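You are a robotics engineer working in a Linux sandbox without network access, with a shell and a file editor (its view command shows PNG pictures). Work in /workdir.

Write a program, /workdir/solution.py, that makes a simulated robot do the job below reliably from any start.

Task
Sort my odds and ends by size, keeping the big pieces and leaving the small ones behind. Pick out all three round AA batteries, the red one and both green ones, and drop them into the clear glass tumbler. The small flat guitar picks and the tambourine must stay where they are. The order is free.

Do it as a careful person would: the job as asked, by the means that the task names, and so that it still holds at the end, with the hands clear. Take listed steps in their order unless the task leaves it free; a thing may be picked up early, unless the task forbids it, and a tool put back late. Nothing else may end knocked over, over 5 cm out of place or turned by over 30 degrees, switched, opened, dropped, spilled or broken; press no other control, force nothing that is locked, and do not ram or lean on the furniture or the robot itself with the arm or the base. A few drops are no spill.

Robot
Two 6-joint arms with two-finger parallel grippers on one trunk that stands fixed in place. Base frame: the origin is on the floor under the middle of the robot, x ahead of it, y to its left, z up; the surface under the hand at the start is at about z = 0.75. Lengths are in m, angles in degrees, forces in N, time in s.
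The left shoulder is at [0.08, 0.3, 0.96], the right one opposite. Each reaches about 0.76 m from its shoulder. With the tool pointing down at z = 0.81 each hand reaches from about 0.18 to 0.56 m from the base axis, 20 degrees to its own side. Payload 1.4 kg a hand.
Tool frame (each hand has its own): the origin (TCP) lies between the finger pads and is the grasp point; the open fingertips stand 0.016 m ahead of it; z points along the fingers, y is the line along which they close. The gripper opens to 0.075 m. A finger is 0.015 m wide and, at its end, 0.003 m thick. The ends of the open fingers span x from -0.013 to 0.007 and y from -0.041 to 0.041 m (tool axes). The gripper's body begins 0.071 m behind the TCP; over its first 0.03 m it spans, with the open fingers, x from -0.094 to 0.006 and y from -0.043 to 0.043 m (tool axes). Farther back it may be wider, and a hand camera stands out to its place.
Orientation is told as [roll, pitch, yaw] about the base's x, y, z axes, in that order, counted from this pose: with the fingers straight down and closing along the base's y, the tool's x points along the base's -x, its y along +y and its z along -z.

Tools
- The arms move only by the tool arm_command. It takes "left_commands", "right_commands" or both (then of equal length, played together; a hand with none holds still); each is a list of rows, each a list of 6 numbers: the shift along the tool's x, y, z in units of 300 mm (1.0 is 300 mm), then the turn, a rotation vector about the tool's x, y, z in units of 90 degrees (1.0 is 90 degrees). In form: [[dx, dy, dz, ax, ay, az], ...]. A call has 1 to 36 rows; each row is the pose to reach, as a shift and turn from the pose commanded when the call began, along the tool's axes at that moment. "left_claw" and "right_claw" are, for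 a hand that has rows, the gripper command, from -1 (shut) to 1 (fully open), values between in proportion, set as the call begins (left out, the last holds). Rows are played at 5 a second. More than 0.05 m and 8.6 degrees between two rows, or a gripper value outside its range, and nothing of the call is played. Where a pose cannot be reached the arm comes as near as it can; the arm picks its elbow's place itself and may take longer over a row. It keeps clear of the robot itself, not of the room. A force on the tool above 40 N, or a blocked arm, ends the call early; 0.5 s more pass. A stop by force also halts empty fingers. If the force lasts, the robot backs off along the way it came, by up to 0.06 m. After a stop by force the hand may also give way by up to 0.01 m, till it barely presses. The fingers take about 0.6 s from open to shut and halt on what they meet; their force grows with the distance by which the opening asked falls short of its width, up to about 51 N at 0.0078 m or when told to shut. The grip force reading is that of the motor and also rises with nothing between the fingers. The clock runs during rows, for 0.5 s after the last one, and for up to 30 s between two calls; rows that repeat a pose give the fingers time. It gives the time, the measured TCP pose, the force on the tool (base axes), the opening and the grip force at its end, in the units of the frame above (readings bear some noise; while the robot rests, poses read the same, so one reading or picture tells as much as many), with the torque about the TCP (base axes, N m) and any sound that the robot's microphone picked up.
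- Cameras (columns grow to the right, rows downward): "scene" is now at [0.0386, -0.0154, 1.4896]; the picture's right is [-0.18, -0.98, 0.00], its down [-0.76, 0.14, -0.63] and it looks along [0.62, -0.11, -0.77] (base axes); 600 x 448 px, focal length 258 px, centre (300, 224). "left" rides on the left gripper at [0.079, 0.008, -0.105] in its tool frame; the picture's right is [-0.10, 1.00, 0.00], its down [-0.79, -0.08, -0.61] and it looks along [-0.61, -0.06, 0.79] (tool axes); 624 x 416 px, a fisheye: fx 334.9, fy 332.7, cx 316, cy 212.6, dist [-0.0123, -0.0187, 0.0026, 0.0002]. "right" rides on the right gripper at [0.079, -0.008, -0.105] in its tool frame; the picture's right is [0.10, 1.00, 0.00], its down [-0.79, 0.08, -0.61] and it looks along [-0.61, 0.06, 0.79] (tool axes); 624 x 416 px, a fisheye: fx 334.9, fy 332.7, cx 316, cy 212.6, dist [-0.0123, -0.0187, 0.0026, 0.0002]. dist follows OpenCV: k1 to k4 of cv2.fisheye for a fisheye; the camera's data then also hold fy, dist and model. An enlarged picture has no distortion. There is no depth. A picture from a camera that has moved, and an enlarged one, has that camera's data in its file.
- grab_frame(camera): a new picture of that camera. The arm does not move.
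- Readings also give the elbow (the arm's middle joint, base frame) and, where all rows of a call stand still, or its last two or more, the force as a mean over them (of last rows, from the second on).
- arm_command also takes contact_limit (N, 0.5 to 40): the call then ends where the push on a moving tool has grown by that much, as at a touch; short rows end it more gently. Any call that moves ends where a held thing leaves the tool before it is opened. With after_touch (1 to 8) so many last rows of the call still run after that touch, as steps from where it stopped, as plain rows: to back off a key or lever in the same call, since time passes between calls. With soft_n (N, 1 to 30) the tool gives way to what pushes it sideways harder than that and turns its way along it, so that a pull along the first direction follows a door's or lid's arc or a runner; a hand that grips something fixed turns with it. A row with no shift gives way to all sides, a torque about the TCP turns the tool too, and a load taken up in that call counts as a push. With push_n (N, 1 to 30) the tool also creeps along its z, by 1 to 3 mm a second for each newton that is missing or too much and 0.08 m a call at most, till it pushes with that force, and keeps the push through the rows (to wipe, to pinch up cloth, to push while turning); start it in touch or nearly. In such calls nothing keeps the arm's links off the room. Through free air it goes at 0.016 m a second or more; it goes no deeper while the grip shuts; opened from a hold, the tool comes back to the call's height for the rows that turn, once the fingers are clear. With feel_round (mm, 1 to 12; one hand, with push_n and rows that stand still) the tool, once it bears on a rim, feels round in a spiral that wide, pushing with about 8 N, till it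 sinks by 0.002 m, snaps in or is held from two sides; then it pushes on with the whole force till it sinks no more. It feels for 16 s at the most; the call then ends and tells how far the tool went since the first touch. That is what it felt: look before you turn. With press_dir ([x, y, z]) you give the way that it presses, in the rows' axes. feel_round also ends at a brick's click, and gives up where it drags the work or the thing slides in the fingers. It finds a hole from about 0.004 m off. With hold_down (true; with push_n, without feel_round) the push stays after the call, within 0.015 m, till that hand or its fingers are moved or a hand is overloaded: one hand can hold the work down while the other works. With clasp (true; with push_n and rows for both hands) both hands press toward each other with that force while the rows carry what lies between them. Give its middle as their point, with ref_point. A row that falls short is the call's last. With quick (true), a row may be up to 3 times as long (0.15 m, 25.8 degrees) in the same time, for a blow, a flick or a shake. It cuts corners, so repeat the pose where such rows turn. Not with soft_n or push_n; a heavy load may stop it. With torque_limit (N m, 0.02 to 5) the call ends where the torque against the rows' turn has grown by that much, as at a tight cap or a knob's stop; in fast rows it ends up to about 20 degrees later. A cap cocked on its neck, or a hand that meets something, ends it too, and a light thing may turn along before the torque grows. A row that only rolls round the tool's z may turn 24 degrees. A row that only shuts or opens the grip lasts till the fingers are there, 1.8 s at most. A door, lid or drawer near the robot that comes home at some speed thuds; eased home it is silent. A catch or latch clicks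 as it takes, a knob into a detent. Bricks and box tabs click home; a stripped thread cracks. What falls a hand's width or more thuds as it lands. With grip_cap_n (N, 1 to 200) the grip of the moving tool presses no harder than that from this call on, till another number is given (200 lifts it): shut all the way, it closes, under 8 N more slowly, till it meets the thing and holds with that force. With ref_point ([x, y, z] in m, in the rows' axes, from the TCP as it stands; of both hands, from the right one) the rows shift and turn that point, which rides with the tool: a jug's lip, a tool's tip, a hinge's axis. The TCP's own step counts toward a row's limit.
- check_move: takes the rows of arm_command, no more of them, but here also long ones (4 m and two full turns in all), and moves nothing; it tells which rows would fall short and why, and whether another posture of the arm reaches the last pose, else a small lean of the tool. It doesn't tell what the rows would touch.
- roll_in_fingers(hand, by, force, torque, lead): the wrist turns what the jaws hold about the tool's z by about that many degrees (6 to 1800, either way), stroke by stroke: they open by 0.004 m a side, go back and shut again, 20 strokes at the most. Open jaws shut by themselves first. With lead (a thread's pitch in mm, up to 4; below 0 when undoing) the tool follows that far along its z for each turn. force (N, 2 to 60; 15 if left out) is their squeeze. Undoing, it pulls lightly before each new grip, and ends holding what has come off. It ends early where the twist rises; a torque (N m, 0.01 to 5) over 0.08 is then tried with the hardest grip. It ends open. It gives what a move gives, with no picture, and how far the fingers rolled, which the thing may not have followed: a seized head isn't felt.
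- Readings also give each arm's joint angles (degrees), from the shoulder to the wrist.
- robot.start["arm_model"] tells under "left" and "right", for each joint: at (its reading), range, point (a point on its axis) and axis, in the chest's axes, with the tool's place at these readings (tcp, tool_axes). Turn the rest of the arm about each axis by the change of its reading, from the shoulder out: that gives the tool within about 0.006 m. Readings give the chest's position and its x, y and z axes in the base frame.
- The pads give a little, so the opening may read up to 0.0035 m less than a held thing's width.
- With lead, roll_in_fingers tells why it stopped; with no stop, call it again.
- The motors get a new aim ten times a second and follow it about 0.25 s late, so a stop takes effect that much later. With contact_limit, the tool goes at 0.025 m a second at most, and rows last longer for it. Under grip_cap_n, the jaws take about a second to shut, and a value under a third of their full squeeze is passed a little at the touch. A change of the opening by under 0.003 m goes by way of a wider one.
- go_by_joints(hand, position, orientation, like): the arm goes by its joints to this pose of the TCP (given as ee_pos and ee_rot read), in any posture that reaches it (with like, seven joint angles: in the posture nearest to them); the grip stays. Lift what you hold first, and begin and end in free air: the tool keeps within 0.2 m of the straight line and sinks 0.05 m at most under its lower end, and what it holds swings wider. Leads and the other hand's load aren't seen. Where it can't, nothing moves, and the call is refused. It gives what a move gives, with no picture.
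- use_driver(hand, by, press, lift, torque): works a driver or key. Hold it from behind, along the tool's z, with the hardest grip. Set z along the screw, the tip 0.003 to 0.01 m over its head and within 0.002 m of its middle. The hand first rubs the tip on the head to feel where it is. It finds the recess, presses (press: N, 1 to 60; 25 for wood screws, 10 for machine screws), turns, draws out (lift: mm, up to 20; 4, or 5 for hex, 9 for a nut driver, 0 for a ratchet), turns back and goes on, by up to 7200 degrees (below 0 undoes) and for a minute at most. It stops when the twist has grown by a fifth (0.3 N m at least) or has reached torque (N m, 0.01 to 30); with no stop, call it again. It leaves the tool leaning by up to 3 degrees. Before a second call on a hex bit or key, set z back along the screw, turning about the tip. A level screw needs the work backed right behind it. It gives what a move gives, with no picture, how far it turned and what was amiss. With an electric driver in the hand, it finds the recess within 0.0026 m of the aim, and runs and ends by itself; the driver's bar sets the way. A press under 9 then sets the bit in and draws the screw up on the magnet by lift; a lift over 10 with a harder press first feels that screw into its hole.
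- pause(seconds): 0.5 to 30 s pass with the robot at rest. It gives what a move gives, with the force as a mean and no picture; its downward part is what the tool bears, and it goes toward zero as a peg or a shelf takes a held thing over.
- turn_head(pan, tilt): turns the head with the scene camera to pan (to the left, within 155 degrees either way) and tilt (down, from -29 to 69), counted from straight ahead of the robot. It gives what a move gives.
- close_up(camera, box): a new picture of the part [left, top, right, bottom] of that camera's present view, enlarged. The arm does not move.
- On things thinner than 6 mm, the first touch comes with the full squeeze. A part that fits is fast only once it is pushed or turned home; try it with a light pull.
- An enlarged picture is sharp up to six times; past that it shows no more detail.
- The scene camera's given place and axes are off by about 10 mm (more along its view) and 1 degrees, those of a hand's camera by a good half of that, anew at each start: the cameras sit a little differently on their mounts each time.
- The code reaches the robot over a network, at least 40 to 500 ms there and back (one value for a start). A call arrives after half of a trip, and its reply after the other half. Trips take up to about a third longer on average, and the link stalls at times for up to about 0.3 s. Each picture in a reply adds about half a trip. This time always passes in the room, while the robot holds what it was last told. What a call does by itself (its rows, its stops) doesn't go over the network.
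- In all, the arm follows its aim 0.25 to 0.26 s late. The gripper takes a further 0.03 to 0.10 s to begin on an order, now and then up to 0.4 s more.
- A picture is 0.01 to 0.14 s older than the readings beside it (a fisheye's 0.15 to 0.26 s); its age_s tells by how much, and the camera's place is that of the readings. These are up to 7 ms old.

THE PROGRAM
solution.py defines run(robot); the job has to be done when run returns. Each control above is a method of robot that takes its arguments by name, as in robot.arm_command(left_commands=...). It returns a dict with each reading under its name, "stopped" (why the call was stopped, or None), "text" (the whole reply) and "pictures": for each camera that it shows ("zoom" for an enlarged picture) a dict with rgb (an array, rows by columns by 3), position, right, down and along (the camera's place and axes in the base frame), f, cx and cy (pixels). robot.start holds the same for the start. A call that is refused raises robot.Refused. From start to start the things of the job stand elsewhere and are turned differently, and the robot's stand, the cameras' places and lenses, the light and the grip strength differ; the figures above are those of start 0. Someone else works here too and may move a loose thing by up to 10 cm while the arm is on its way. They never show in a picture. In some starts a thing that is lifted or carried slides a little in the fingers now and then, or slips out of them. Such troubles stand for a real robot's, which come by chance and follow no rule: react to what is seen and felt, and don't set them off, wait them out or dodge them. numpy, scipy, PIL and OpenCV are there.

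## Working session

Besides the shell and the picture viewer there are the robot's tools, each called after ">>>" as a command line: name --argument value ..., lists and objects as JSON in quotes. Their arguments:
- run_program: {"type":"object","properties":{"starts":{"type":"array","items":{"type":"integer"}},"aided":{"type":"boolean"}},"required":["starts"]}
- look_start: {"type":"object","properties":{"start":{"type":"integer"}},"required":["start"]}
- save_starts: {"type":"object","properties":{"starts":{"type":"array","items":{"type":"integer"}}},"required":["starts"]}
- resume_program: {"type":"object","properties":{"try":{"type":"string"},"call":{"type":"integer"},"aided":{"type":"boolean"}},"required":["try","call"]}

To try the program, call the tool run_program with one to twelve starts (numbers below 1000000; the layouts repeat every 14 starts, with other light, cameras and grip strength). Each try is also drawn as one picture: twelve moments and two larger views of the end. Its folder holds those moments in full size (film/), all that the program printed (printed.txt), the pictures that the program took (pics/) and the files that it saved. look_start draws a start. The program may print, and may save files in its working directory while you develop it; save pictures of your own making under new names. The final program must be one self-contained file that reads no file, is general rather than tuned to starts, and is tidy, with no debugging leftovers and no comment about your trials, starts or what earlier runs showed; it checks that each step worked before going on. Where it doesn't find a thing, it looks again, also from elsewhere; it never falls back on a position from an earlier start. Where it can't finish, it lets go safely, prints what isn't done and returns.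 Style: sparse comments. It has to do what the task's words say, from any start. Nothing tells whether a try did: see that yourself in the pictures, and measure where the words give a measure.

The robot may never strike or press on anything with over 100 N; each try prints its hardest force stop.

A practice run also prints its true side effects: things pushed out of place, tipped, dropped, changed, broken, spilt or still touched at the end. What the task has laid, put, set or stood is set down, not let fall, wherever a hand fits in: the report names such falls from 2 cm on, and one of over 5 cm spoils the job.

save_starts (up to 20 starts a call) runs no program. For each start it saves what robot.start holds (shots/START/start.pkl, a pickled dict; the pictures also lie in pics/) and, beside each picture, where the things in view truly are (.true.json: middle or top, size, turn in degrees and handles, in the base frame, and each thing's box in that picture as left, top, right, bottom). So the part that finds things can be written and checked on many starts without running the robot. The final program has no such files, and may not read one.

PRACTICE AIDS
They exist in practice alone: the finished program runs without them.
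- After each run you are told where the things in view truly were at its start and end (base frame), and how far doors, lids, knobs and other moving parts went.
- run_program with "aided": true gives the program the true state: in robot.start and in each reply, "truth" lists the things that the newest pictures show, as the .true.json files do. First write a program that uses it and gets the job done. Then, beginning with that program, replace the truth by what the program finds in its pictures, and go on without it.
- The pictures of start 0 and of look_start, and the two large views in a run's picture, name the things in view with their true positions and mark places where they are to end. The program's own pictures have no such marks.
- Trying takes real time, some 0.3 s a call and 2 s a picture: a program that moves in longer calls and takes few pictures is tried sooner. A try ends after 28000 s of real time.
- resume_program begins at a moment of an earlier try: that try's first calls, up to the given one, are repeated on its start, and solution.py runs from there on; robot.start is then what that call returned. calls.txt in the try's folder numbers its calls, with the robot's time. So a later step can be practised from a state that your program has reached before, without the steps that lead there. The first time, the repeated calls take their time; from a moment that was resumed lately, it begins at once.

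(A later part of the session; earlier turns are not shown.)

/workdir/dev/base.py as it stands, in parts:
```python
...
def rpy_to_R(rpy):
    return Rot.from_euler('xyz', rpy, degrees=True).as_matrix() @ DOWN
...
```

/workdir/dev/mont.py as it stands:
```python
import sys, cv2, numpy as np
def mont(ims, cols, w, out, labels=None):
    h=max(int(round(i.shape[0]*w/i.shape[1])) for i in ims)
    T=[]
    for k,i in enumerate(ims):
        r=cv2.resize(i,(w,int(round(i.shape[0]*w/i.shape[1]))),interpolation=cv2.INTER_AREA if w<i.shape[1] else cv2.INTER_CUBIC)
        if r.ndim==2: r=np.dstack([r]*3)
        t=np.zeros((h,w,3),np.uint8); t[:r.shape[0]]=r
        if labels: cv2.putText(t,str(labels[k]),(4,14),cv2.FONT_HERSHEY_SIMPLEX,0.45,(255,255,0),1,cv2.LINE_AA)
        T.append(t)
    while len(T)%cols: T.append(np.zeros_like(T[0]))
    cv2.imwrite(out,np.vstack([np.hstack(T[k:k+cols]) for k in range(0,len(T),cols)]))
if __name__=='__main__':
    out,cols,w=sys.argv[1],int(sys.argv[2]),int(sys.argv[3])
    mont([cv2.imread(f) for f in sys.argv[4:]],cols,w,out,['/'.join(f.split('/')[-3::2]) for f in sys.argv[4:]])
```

```bash
cd /workdir; for s in 1 7; do echo == $s; sed -n '3,36p' runs/003_start$s/printed.txt | sed 's/ right t [0-9.]*//; s/None \[\].*//' | cut -c1-150; done; for s in 0 2; do echo == $s; grep held runs/003_start$s/printed.txt | head -8 | cut -c30-110; done;  python3 dev/mont.py pics/a1.png 5 380 $(ls runs/003_start1/pics/*zoom.png | tail -11 | grep -v xxx | head -10)
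```

```text
== 1
5  pos [0.3749, -0.0549, 0.8975] err [-0.1 -0.9  2.5] rot [-0.2, -0.5, 89.6] F [-3.1, -3.3, -0.7] w 0.0749 0.2 
7  pos [0.3767, -0.0529, 0.8506] err [1.7 1.1 5.6] rot [-0.3, -0.5, 89.8] F [0.4, -0.9, 1.7] w 0.0361 0.1 
moved [0. 0. 0.] {'name': 'aa battery', 'centre': [0.375, -0.06, 0.805], 'size': [0.05, 0.014, 0.015], 'yaw': -90.0, 'tilt': 0, 'foot_top_z': [0.798, 
9  pos [0.3775, -0.0534, 0.8422] err [2.5 0.6 5.2] rot [-0.2, -0.5, 89.7] F [-0.1, -0.7, 3.0] w 0.0361 0.0 
10  pos [0.377, -0.0528, 0.8397] err [2.  1.2 5.7] rot [-0.2, -0.5, 89.9] F [0.2, -0.1, 1.2] w 0.0361 0.0 
11  pos [0.3765, -0.0526, 0.8365] err [1.5 1.4 5.5] rot [-0.2, -0.5, 89.9] F [-0.3, 0.8, 1.1] w 0.0361 0.1 
12  pos [0.3758, -0.0527, 0.8331] err [0.8 1.3 5.1] rot [-0.1, -0.4, 89.9] F [-2.7, -2.9, 1.8] w 0.0361 0.1 
13  pos [0.3765, -0.0523, 0.8304] err [1.5 1.7 5.4] rot [-0.3, -0.5, 89.9] F [0.0, -0.3, 2.6] w 0.0361 0.1 
14  pos [0.3762, -0.0527, 0.8274] err [1.2 1.3 5.4] rot [-0.2, -0.5, 89.9] F [0.9, 0.0, 1.6] w 0.0361 0.0 
15  pos [0.3761, -0.0533, 0.8242] err [1.1 0.7 5.2] rot [-0.1, -0.4, 89.9] F [-3.9, -3.5, 1.6] w 0.0361 0.2 
16  pos [0.3767, -0.0525, 0.8217] err [1.7 1.5 5.7] rot [-0.2, -0.5, 89.9] F [-0.5, -0.8, 1.3] w 0.0361 0.1 
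17  pos [0.3762, -0.0524, 0.8193] err [1.2 1.6 6.3] rot [-0.2, -0.5, 89.9] F [0.5, 0.3, 2.4] w 0.0361 0.0 
18  pos [0.3764, -0.0523, 0.8169] err [1.4 1.7 6.9] rot [-0.2, -0.5, 89.9] F [1.4, 2.0, 1.7] w 0.0361 0.0 
19  pos [0.3766, -0.0523, 0.8165] err [1.6 1.7 9.5] rot [-0.2, -0.5, 89.9] F [-1.2, -0.6, 4.6] w 0.0361 0.0 
20  pos [0.3764, -0.0518, 0.8164] err [ 1.4  2.2 12.4] rot [-0.2, -0.5, 90.0] F [-2.2, -2.4, 4.8] w 0.036 0.1 
21  pos [0.3769, -0.0523, 0.8163] err [ 1.9  1.7 15.3] rot [-0.3, -0.5, 89.9] F [0.9, 2.7, 6.1] w 0.036 0.1 
23  pos [0.3813, -0.0503, 0.8161] err [ 6.3  3.7 11.1] rot [-1.6, -0.7, 90.0] F [4.0, 2.9, 3.6] w 0.0133 27.8 
      held [0.386, -0.059, 0.805] base [  5.  -9. -11.] tool [ 9. -4. 11.] yaw -88.0 tilt 37 [0.795, 0.815]
25  pos [0.3731, -0.0576, 0.8365] err [-1.9 -3.6 -8.5] rot [0.5, 1.0, 90.0] F [0.7, -0.7, -2.3] w 0.0133 28.1 
      held [0.378, -0.066, 0.825] base [  5.  -8. -12.] tool [ 8. -5. 12.] yaw -88.0 tilt 39 [0.814, 0.835]
26  pos [0.3759, -0.0569, 0.9172] err [ 0.9 -2.9 -7.8] rot [0.4, 0.9, 90.0] F [-1.5, -1.6, -2.7] w 0.0133 27.4 
      held [0.38, -0.064, 0.905] base [  4.  -7. -12.] tool [ 7. -4. 12.] yaw -88.0 tilt 39 [0.895, 0.916]
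28  pos [0.46, -0.0492, 0.9029] err [0.  0.8 2.9] rot [-0.5, -10.0, 90.2] F [-9.8, -6.7, -3.1] w 0.0133 28.4 
      held [0.461, -0.052, 0.891] base [  1.  -3. -12.] tool [ 5. -1. 11.] yaw -88.0 tilt 39 [0.876, 0.905]
29  pos [0.3598, -0.1767, 0.8972] err [-0.2  3.3 -2.8] rot [1.1, 0.1, 90.0] F [4.8, 3.4, 0.6] w 0.0133 28.7 
      held [0.361, -0.18, 0.886] base [  1.  -3. -11.] tool [ 3. -1. 11.] yaw -88.0 tilt 40 [0.876, 0.897]
30  pos [0.3591, -0.1786, 0.9005] err [-0.9  1.4  0.5] rot [0.1, -0.4, 20.5] F [1.0, 0.7, 0.2] w 0.0133 28.0 
      held [0.361, -0.183, 0.891] base [ 2. -4. -9.] tool [-0. -5.  9.] yaw -157.0 tilt 37 [0.881, 0.901]
31  pos [0.3592, -0.1781, 0.8971] err [-0.8  1.9 -2.9] rot [-0.7, 0.4, -49.5] F [3.4, 2.1, -0.2] w 0.0133 28.2 
      held [0.358, -0.182, 0.887] base [ -1.  -4. -10.] tool [-2. -3. 10.] yaw 133.0 tilt 34 [0.876, 0.897]
32  pos [0.4213, -0.1024, 0.9038] err [ 1.3 -2.4  3.8] rot [-0.5, -25.4, 29.7] F [-0.1, -1.1, 0.3] w 0.0133 28.1 
      held [0.427, -0.108, 0.89] base [  6.  -6. -14.] tool [ 4. -8. 13.] yaw -148.0 tilt 42 [0.871, 0.909]
33  pos [0.4205, -0.101, 0.8963] err [ 0.5 -1.  -3.7] rot [0.0, -44.1, 29.5] F [4.2, 2.8, 0.3] w 0.0133 28.2 
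      held [0.428, -0.104, 0.88] base [  8.  -3. -16.] tool [ 8. -6. 15.] yaw -147.0 tilt 53 [0.856, 0.904]
== 7
5  pos [0.3266, -0.0059, 0.8973] err [ 1.6 -1.9  2.3] rot [-0.2, -0.5, 89.6] F [-2.9, -4.4, -0.7] w 0.0753 0.1 
7  pos [0.3259, 0.0003, 0.8509] err [0.9 4.3 5.9] rot [-0.5, -0.9, 90.0] F [-0.2, 0.0, 1.4] w 0.0359 0.0 
moved [0. 0. 0.] {'name': 'aa battery', 'centre': [0.325, -0.01, 0.805], 'size': [0.05, 0.014, 0.015], 'yaw': -90.0, 'tilt': 0, 'foot_top_z': [0.798, 
9  pos [0.3262, 0.0001, 0.8435] err [1.2 4.1 6.5] rot [-0.5, -0.8, 90.0] F [0.1, 0.1, 1.5] w 0.0359 0.0 
10  pos [0.3255, -0.0011, 0.8393] err [0.5 2.9 5.3] rot [-0.4, -0.7, 89.9] F [-1.4, -2.6, -0.2] w 0.0359 0.0 
11  pos [0.3259, -0.0016, 0.8373] err [0.9 2.4 6.3] rot [-0.5, -0.8, 89.8] F [-1.0, 0.2, 1.0] w 0.0359 0.0 
12  pos [0.3255, -0.0021, 0.8341] err [0.5 1.9 6.1] rot [-0.5, -0.8, 89.8] F [-0.5, -0.1, 1.7] w 0.0359 0.0 
13  pos [0.3257, -0.0021, 0.8312] err [0.7 1.9 6.2] rot [-0.5, -0.8, 89.8] F [-1.0, -0.2, 2.1] w 0.0359 0.1 
14  pos [0.3254, -0.0024, 0.8268] err [0.4 1.6 4.8] rot [-0.4, -0.7, 89.9] F [-1.1, 0.1, 2.1] w 0.0359 0.1 
15  pos [0.326, -0.0022, 0.8234] err [1.  1.8 4.4] rot [-0.5, -0.8, 89.9] F [-0.6, 0.7, 1.1] w 0.0359 0.1 
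16  pos [0.3259, -0.0015, 0.8213] err [0.9 2.5 5.3] rot [-0.5, -0.8, 89.9] F [0.0, -0.3, 1.4] w 0.0359 0.0 
17  pos [0.3258, -0.0024, 0.8179] err [0.8 1.6 4.9] rot [-0.4, -0.7, 89.9] F [0.6, 1.2, 1.5] w 0.0359 0.0 
18  pos [0.3257, -0.0015, 0.8154] err [0.7 2.5 5.4] rot [-0.4, -0.7, 89.9] F [-1.5, -0.6, 2.8] w 0.0359 0.0 
19  pos [0.3255, -0.001, 0.8154] err [0.5 3.  8.4] rot [-0.5, -0.8, 90.0] F [0.6, 1.4, 3.9] w 0.0359 0.0 
20  pos [0.3257, -0.0012, 0.8151] err [ 0.7  2.8 11.1] rot [-0.5, -0.8, 89.9] F [0.8, 1.0, 4.4] w 0.0359 0.1 
21  pos [0.325, -0.0007, 0.8152] err [ 0.   3.3 14.2] rot [-0.5, -0.8, 90.0] F [2.6, 2.4, 5.6] w 0.0359 0.1 
23  pos [0.3251, -0.002, 0.8152] err [ 0.1  2.  10.2] rot [-0.4, -0.7, 89.9] F [-0.6, -1.8, 4.4] w 0.0135 27.2 
      held [0.332, -0.01, 0.805] base [  7.  -8. -10.] tool [ 8. -7. 10.] yaw -91.0 tilt 13 [0.797, 0.814]
25  pos [0.3212, -0.0085, 0.832] err [ -3.8  -4.5 -13. ] rot [1.2, 1.3, 89.9] F [0.0, 0.0, -2.8] w 0.0135 27.2 
      held [0.328, -0.016, 0.821] base [  7.  -8. -11.] tool [ 7. -7. 11.] yaw -91.0 tilt 14 [0.811, 0.83]
26  pos [0.3234, -0.0063, 0.9133] err [ -1.6  -2.3 -11.7] rot [0.8, 0.8, 90.0] F [1.6, 0.0, -3.1] w 0.0135 26.5 
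      held [0.33, -0.013, 0.902] base [  7.  -7. -11.] tool [ 7. -7. 11.] yaw -91.0 tilt 14 [0.892, 0.911]
28  pos [0.458, -0.0517, 0.9019] err [-2.  -1.7  1.9] rot [-0.7, -10.1, 89.9] F [-9.5, -6.7, -2.5] w 0.0134 27.1 
      held [0.46, -0.055, 0.891] base [  2.  -3. -11.] tool [ 5. -2. 10.] yaw -92.0 tilt 17 [0.878, 0.904]
29  pos [0.3574, -0.1802, 0.8962] err [-2.6 -0.2 -3.8] rot [0.7, 0.1, 90.1] F [-0.5, 0.9, -0.3] w 0.0134 27.2 
      held [0.359, -0.183, 0.887] base [ 2. -3. -9.] tool [ 3. -2.  9.] yaw -91.0 tilt 15 [0.878, 0.896]
30  pos [0.3585, -0.1792, 0.9011] err [-1.5  0.8  1.1] rot [0.0, -0.3, 20.6] F [2.4, 1.0, -0.1] w 0.0134 27.0 
      held [0.364, -0.183, 0.892] base [ 6. -4. -9.] tool [-4. -5.  9.] yaw -160.0 tilt 11 [0.883, 0.901]
31  pos [0.3589, -0.1784, 0.8977] err [-1.1  1.6 -2.3] rot [-0.7, 0.3, -49.4] F [5.5, 1.9, 1.0] w 0.0134 26.6 
      held [0.362, -0.186, 0.887] base [  3.  -8. -11.] tool [-8. -2. 11.] yaw 130.0 tilt 9 [0.877, 0.896]
32  pos [0.4188, -0.1029, 0.9028] err [-1.2 -2.9  2.8] rot [-0.2, -24.9, 29.3] F [-1.7, -1.1, 1.4] w 0.0134 26.5 
      held [0.427, -0.108, 0.89] base [  8.  -5. -13.] tool [ 1. -8. 14.] yaw -152.0 tilt 27 [0.872, 0.909]
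33  pos [0.4194, -0.1013, 0.8958] err [-0.6 -1.3 -4.2] rot [-0.3, -44.0, 30.0] F [4.0, 2.5, -0.3] w 0.0134 27.2 
      held [0.43, -0.104, 0.881] base [ 11.  -3. -15.] tool [ 5. -8. 16.] yaw -151.0 tilt 45 [0.858, 0.904]
== 0
05] base [ -4.  -9. -11.] tool [ 9.  4. 11.] yaw -91.0 tilt 16 [0.796, 0.814]
823] base [ -5.  -8. -12.] tool [ 8.  4. 12.] yaw -91.0 tilt 14 [0.814, 0.832]
04] base [ -4.  -8. -12.] tool [ 7.  4. 12.] yaw -91.0 tilt 15 [0.895, 0.913]
891] base [ -4.  -6. -12.] tool [ 8.  4. 11.] yaw -90.0 tilt 19 [0.878, 0.904]
887] base [ -4.  -7. -10.] tool [ 7.  4. 10.] yaw -90.0 tilt 16 [0.878, 0.896]
891] base [-16.   1. -10.] tool [15.  7. 10.] yaw -160.0 tilt 12 [0.882, 0.9]
893] base [-11.  16.  -5.] tool [19.  2.  5.] yaw 130.0 tilt 13 [0.882, 0.903]
92] base [-11.  -2. -10.] tool [14.  4.  5.] yaw -151.0 tilt 28 [0.874, 0.911]
== 2
05] base [  2.  -7. -10.] tool [ 7. -2. 10.] yaw -87.0 tilt 14 [0.796, 0.814]
827] base [  1.  -6. -10.] tool [ 6. -2. 10.] yaw -87.0 tilt 15 [0.817, 0.836]
906] base [  2.  -7. -10.] tool [ 7. -2. 10.] yaw -88.0 tilt 15 [0.897, 0.915]
892] base [  1.  -5. -11.] tool [ 7. -1. 10.] yaw -87.0 tilt 16 [0.88, 0.905]
888] base [ 1. -6. -9.] tool [ 6. -1.  9.] yaw -88.0 tilt 15 [0.879, 0.897]
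891] base [-10.  -2.  -9.] tool [10.  2.  9.] yaw -157.0 tilt 15 [0.882, 0.9]
89] base [-10.  10.  -9.] tool [14. -0.  9.] yaw 133.0 tilt 16 [0.88, 0.899]
892] base [ -4.  -3. -11.] tool [10. -1.  7.] yaw -148.0 tilt 28 [0.873, 0.91]
```

View /workdir/pics/a1.png

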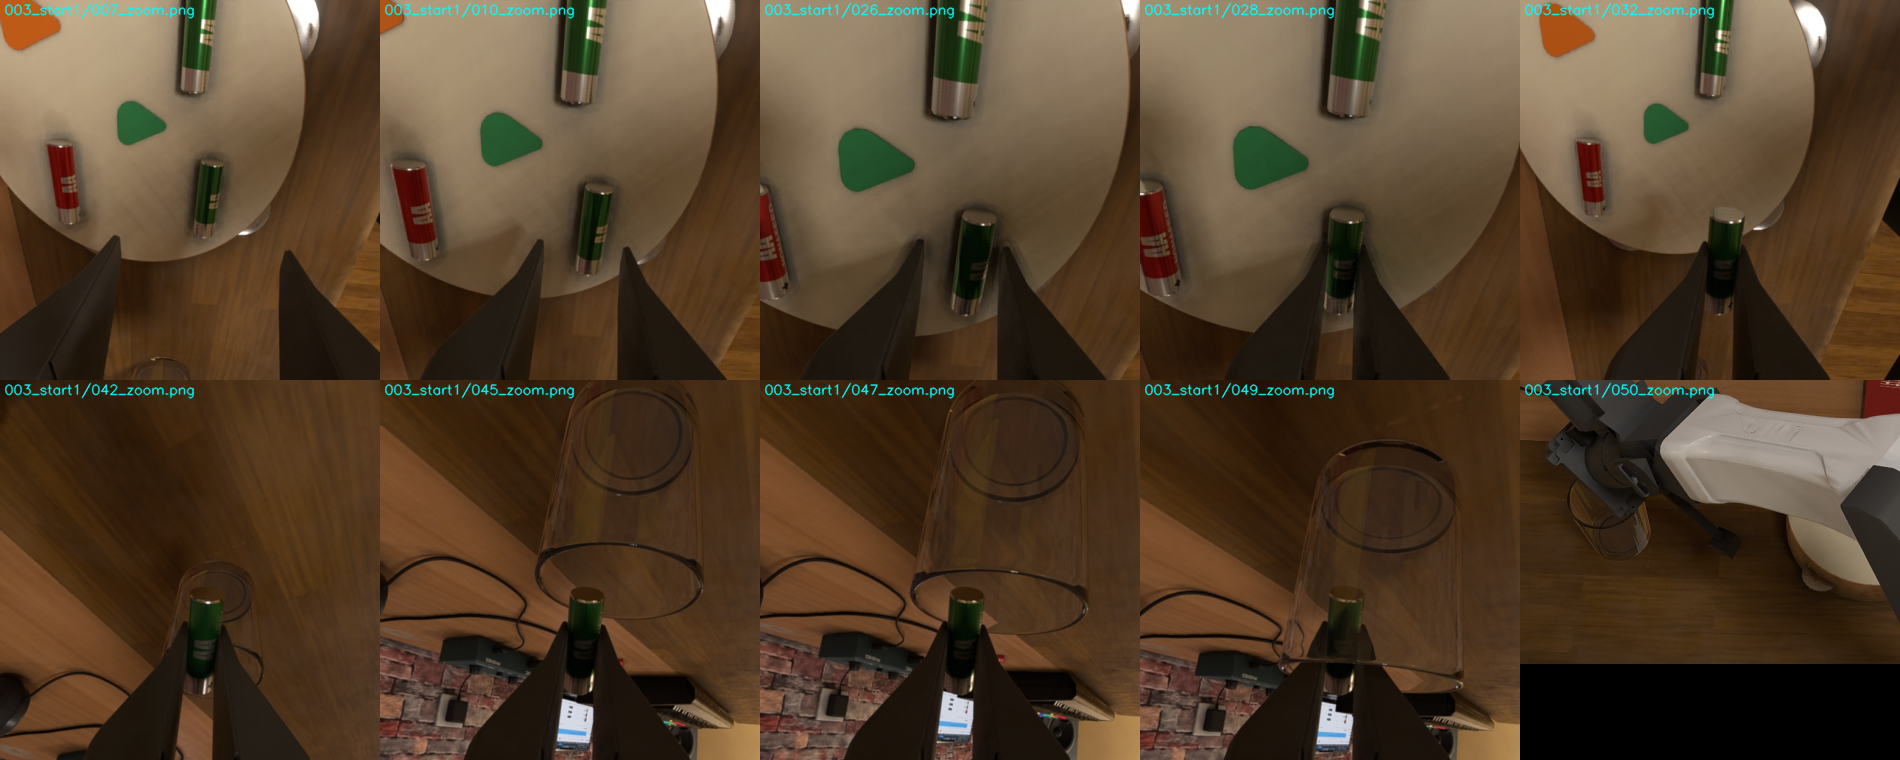

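```bash
cd /workdir; cat > dev/t.py <<'EOF'
import sys; sys.path.insert(0,'dev')
from base import *
from mont import mont
ims=[]
for s in (0,1,2,7):
    L=pickle.load(open(f'runs/003_start{s}/log.pkl','rb'))
    for i,(n,k,r) in enumerate(L):
        if n=='close_up' and (s==0):
            z=r['pictures']['zoom']; print(i,k,z['rgb'].shape,z['f'],z['cx'],z['cy'])
    z=L[6][2]['pictures']['zoom']; r=L[5][2]
    p=np.array(r['right_ee_pos']);R=rpy_to_R(r['right_ee_rot'])
    A=np.array([z['right'],z['down'],z['along']])
    print(R.T@(z['position']-p), np.round(A@R,3).tolist())
    im=np.clip(z['rgb'][:,:,::-1]*1.8,0,255).astype(np.uint8).copy()
    for sg in(-1,1):
        q=A@(p+R@np.array([0.006,sg*0.039,0.016])-z['position']); u=q[:2]/q[2]*z['f']+[z['cx'],z['cy']]
        print(u)
        u=u.astype(int); c=im[u[1]-50:u[1]+130,u[0]-90:u[0]+90].copy(); c[50,90]=(0,0,255)
        ims.append(c)
mont(ims,4,450,'pics/a1.png')
EOF
python3 dev/t.py
```

```text
4 {'camera': 'scene', 'box': [180, 134, 420, 314]} (448, 600, 3) 642.9 300.0 224.0
6 {'camera': 'right', 'box': [150, 0, 450, 300]} (624, 624, 3) 534.3 352.2 459.7
8 {'camera': 'right', 'box': [150, 0, 450, 300]} (624, 624, 3) 534.3 352.2 459.7
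22 {'camera': 'right', 'box': [150, 0, 450, 300]} (624, 624, 3) 534.3 352.2 459.7
24 {'camera': 'right', 'box': [150, 0, 450, 300]} (624, 624, 3) 534.3 352.2 459.7
27 {'camera': 'right', 'box': [150, 0, 450, 300]} (624, 624, 3) 534.3 352.2 459.7
35 {'camera': 'right', 'box': [150, 0, 450, 300]} (624, 624, 3) 534.3 352.2 459.7
37 {'camera': 'right', 'box': [150, 0, 450, 300]} (624, 624, 3) 534.3 352.2 459.7
39 {'camera': 'right', 'box': [150, 0, 450, 300]} (624, 624, 3) 534.3 352.2 459.7
41 {'camera': 'right', 'box': [150, 0, 450, 300]} (624, 624, 3) 534.3 352.2 459.7
42 {'camera': 'scene', 'box': [200, 160, 340, 280]} (448, 600, 3) 964.4 412.0 238.9
46 {'camera': 'scene', 'box': [200, 160, 340, 280]} (448, 600, 3) 964.4 412.0 238.9
[ 0.0798977  -0.00771936 -0.105774  ] [[0.095, 0.995, 0.001], [-0.787, 0.076, -0.612], [-0.61, 0.058, 0.79]]
[206.53056652 387.65885424]
[499.12951099 411.98638422]
[ 0.0791295  -0.00822722 -0.10546647] [[0.097, 0.995, 0.002], [-0.787, 0.078, -0.612], [-0.609, 0.058, 0.791]]
[207.90315767 386.06414596]
[501.7607213  411.15687563]
[ 0.07897932 -0.00750078 -0.10528944] [[0.098, 0.995, -0.0], [-0.787, 0.077, -0.612], [-0.609, 0.06, 0.791]]
[203.65174503 385.78266371]
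[498.16858037 410.72565971]
[ 0.0797326  -0.00803073 -0.10527241] [[0.096, 0.995, 0.002], [-0.786, 0.077, -0.613], [-0.611, 0.057, 0.79]]
[207.66961424 387.39194216]
[501.27214858 411.96946059]
```

View /workdir/pics/a1.png

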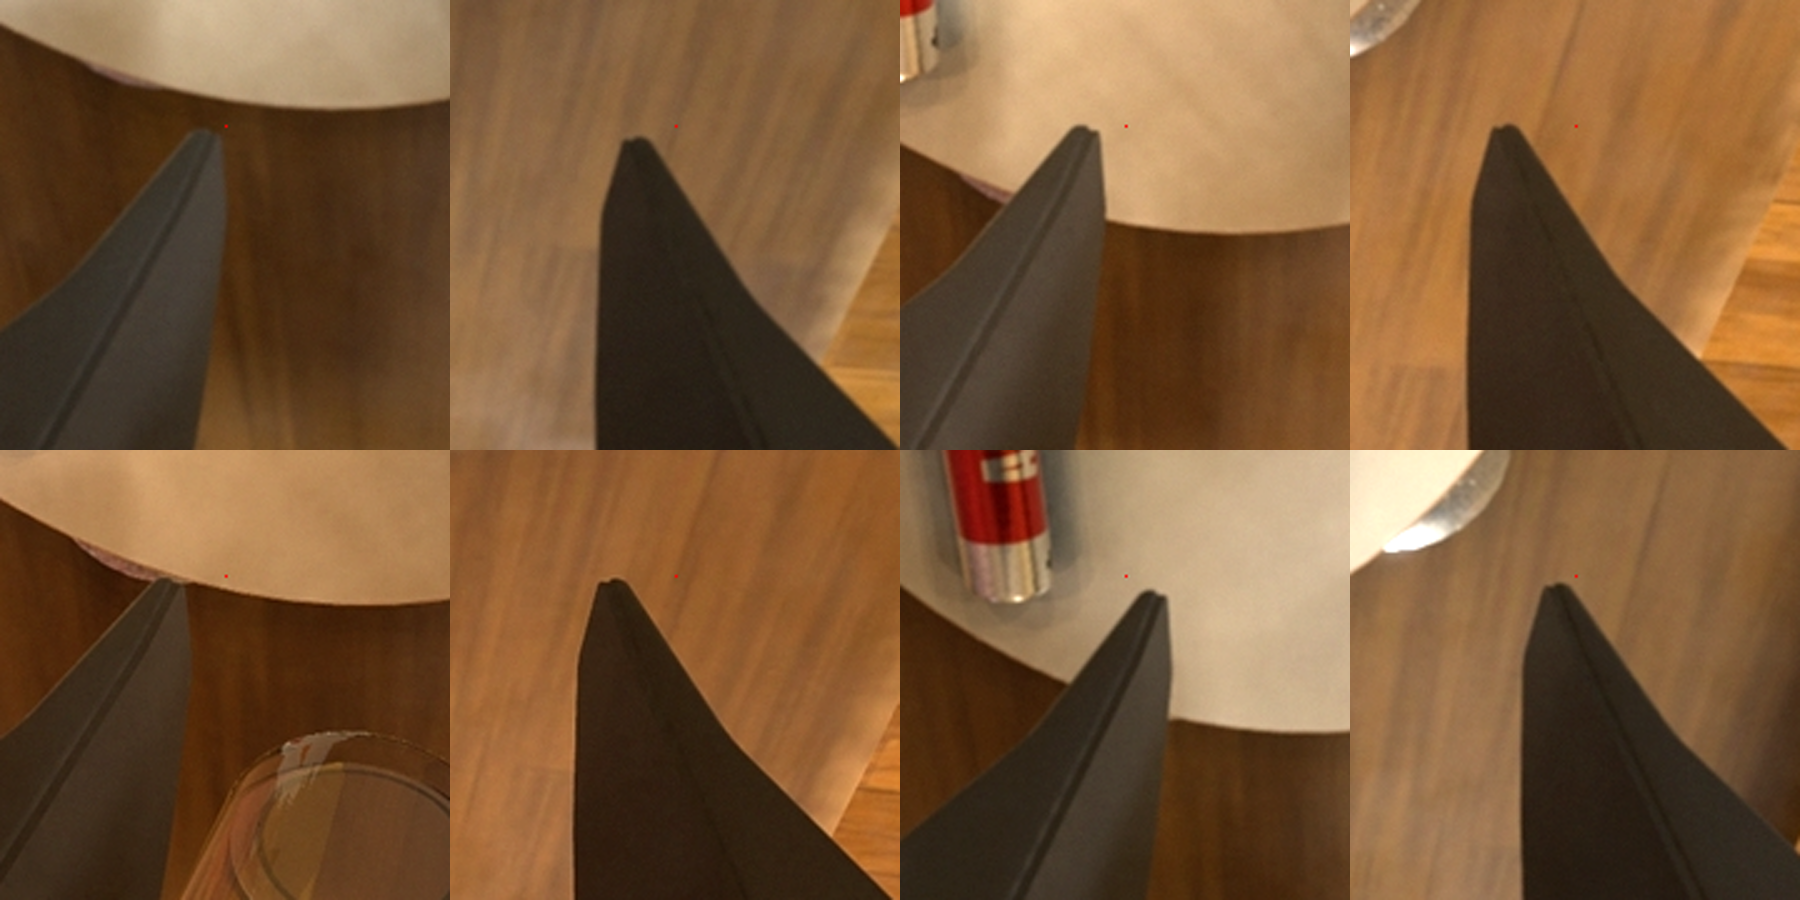

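```bash
cd /workdir; cat > dev/t.py <<'EOF'
import sys; sys.path.insert(0,'dev')
from base import *
from mont import mont
from scipy.optimize import least_squares
L=pickle.load(open(f'runs/003_start7/log.pkl','rb'))
z=L[6][2]['pictures']['zoom']; r=L[5][2]
p=np.array(r['right_ee_pos']);R=rpy_to_R(r['right_ee_rot'])
A=np.array([z['right'],z['down'],z['along']])@R; c=R.T@(z['position']-p)
Rp=(np.array([(1800,860),(1680,740),(1567,585),(1545,588),(1524,668),(1523,895)])-[1350,450])/2.5+[501-90,411-50]
Lp=(np.array([(900,838),(1005,750),(1143,591),(1167,597),(1172,680),(1143,895)])-[900,450])/2.5+[207-90,387-50]
def pr(P,d):
    q=(P-c-d)@A.T; return q[...,:2]/q[...,2:]*z['f']+[z['cx'],z['cy']]
def res(v):
    P=np.array([[0.006,0.0375+v[3],0.016],[0.006,0.0375,0.016]])
    return np.r_[(pr(P,v[:3])-Rp[2:4]).ravel(),(pr(P*[1,-1,1],v[:3])-Lp[2:4]).ravel()]
v=least_squares(res,[0,0,0,0.003]).x; print(v,res(v))
e=c+v[:3]
for U,s in((Rp,1),(Lp,-1)):
    for i,u in enumerate(U):
        d=np.r_[(u-[z['cx'],z['cy']])/z['f'],1]@A
        t=(0.006-e[0])/d[0] if i<3 else (s*0.0375-e[1])/d[1]
        P=e+t*d; print(s,np.round([P[0]*1000,abs(P[1])*1000-37.5,P[2]*1000],1))
def flat(z,h,c,half,res):
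    g=np.arange(-half,half,res); X,Y=np.meshgrid(c[0]+g,c[1]+g,indexing='ij')
    q=(np.stack([X,Y,X*0+h],-1)-z['position'])@np.array([z['right'],z['down'],z['along']]).T
    u=(q[...,:2]/q[...,2:]*z['f']+[z['cx'],z['cy']]).astype(np.float32)
    return cv2.remap(z['rgb'],u[...,0],u[...,1],cv2.INTER_CUBIC)[:,:,::-1]
L=pickle.load(open(f'runs/002_start0/log.pkl','rb'))
ims=[flat(L[6][2]['pictures']['zoom'],0.842,(0.378,0.143),0.06,0.0002),flat(L[7][2]['pictures']['zoom'],0.798,(0.425,-0.151),0.12,0.0004),flat(L[7][2]['pictures']['zoom'],0.805,(0.39,-0.11),0.06,0.0002)]
for s in (0,1,7):
    L=pickle.load(open(f'runs/003_start{s}/log.pkl','rb')); ims.append(L[4 if s else 46][2]['pictures']['zoom']['rgb'][:,:,::-1])
mont(ims,3,600,'pics/a1.png')
EOF
python3 dev/t.py
```

```text
[ 0.0059419  -0.00104056 -0.00693571  0.0026005 ] [-0.01371528  1.88534354 -0.13805077 -0.05665724  0.14136486 -0.08126862
  0.00599663 -1.69434569]
1 [  6.   14.8 -26.3]
1 [  6.    8.3 -10.2]
1 [ 6.   2.8 17. ]
1 [ 6.1  0.  15.8]
1 [-4.6  0.  14.8]
1 [-21.2   0.   -6.1]
-1 [  6.   14.4 -26.8]
-1 [  6.    9.3 -13.8]
-1 [ 6.   2.6 16. ]
-1 [ 5.5  0.  15.9]
-1 [-5.7  0.  15.9]
-1 [-20.4   0.   -4.9]
```

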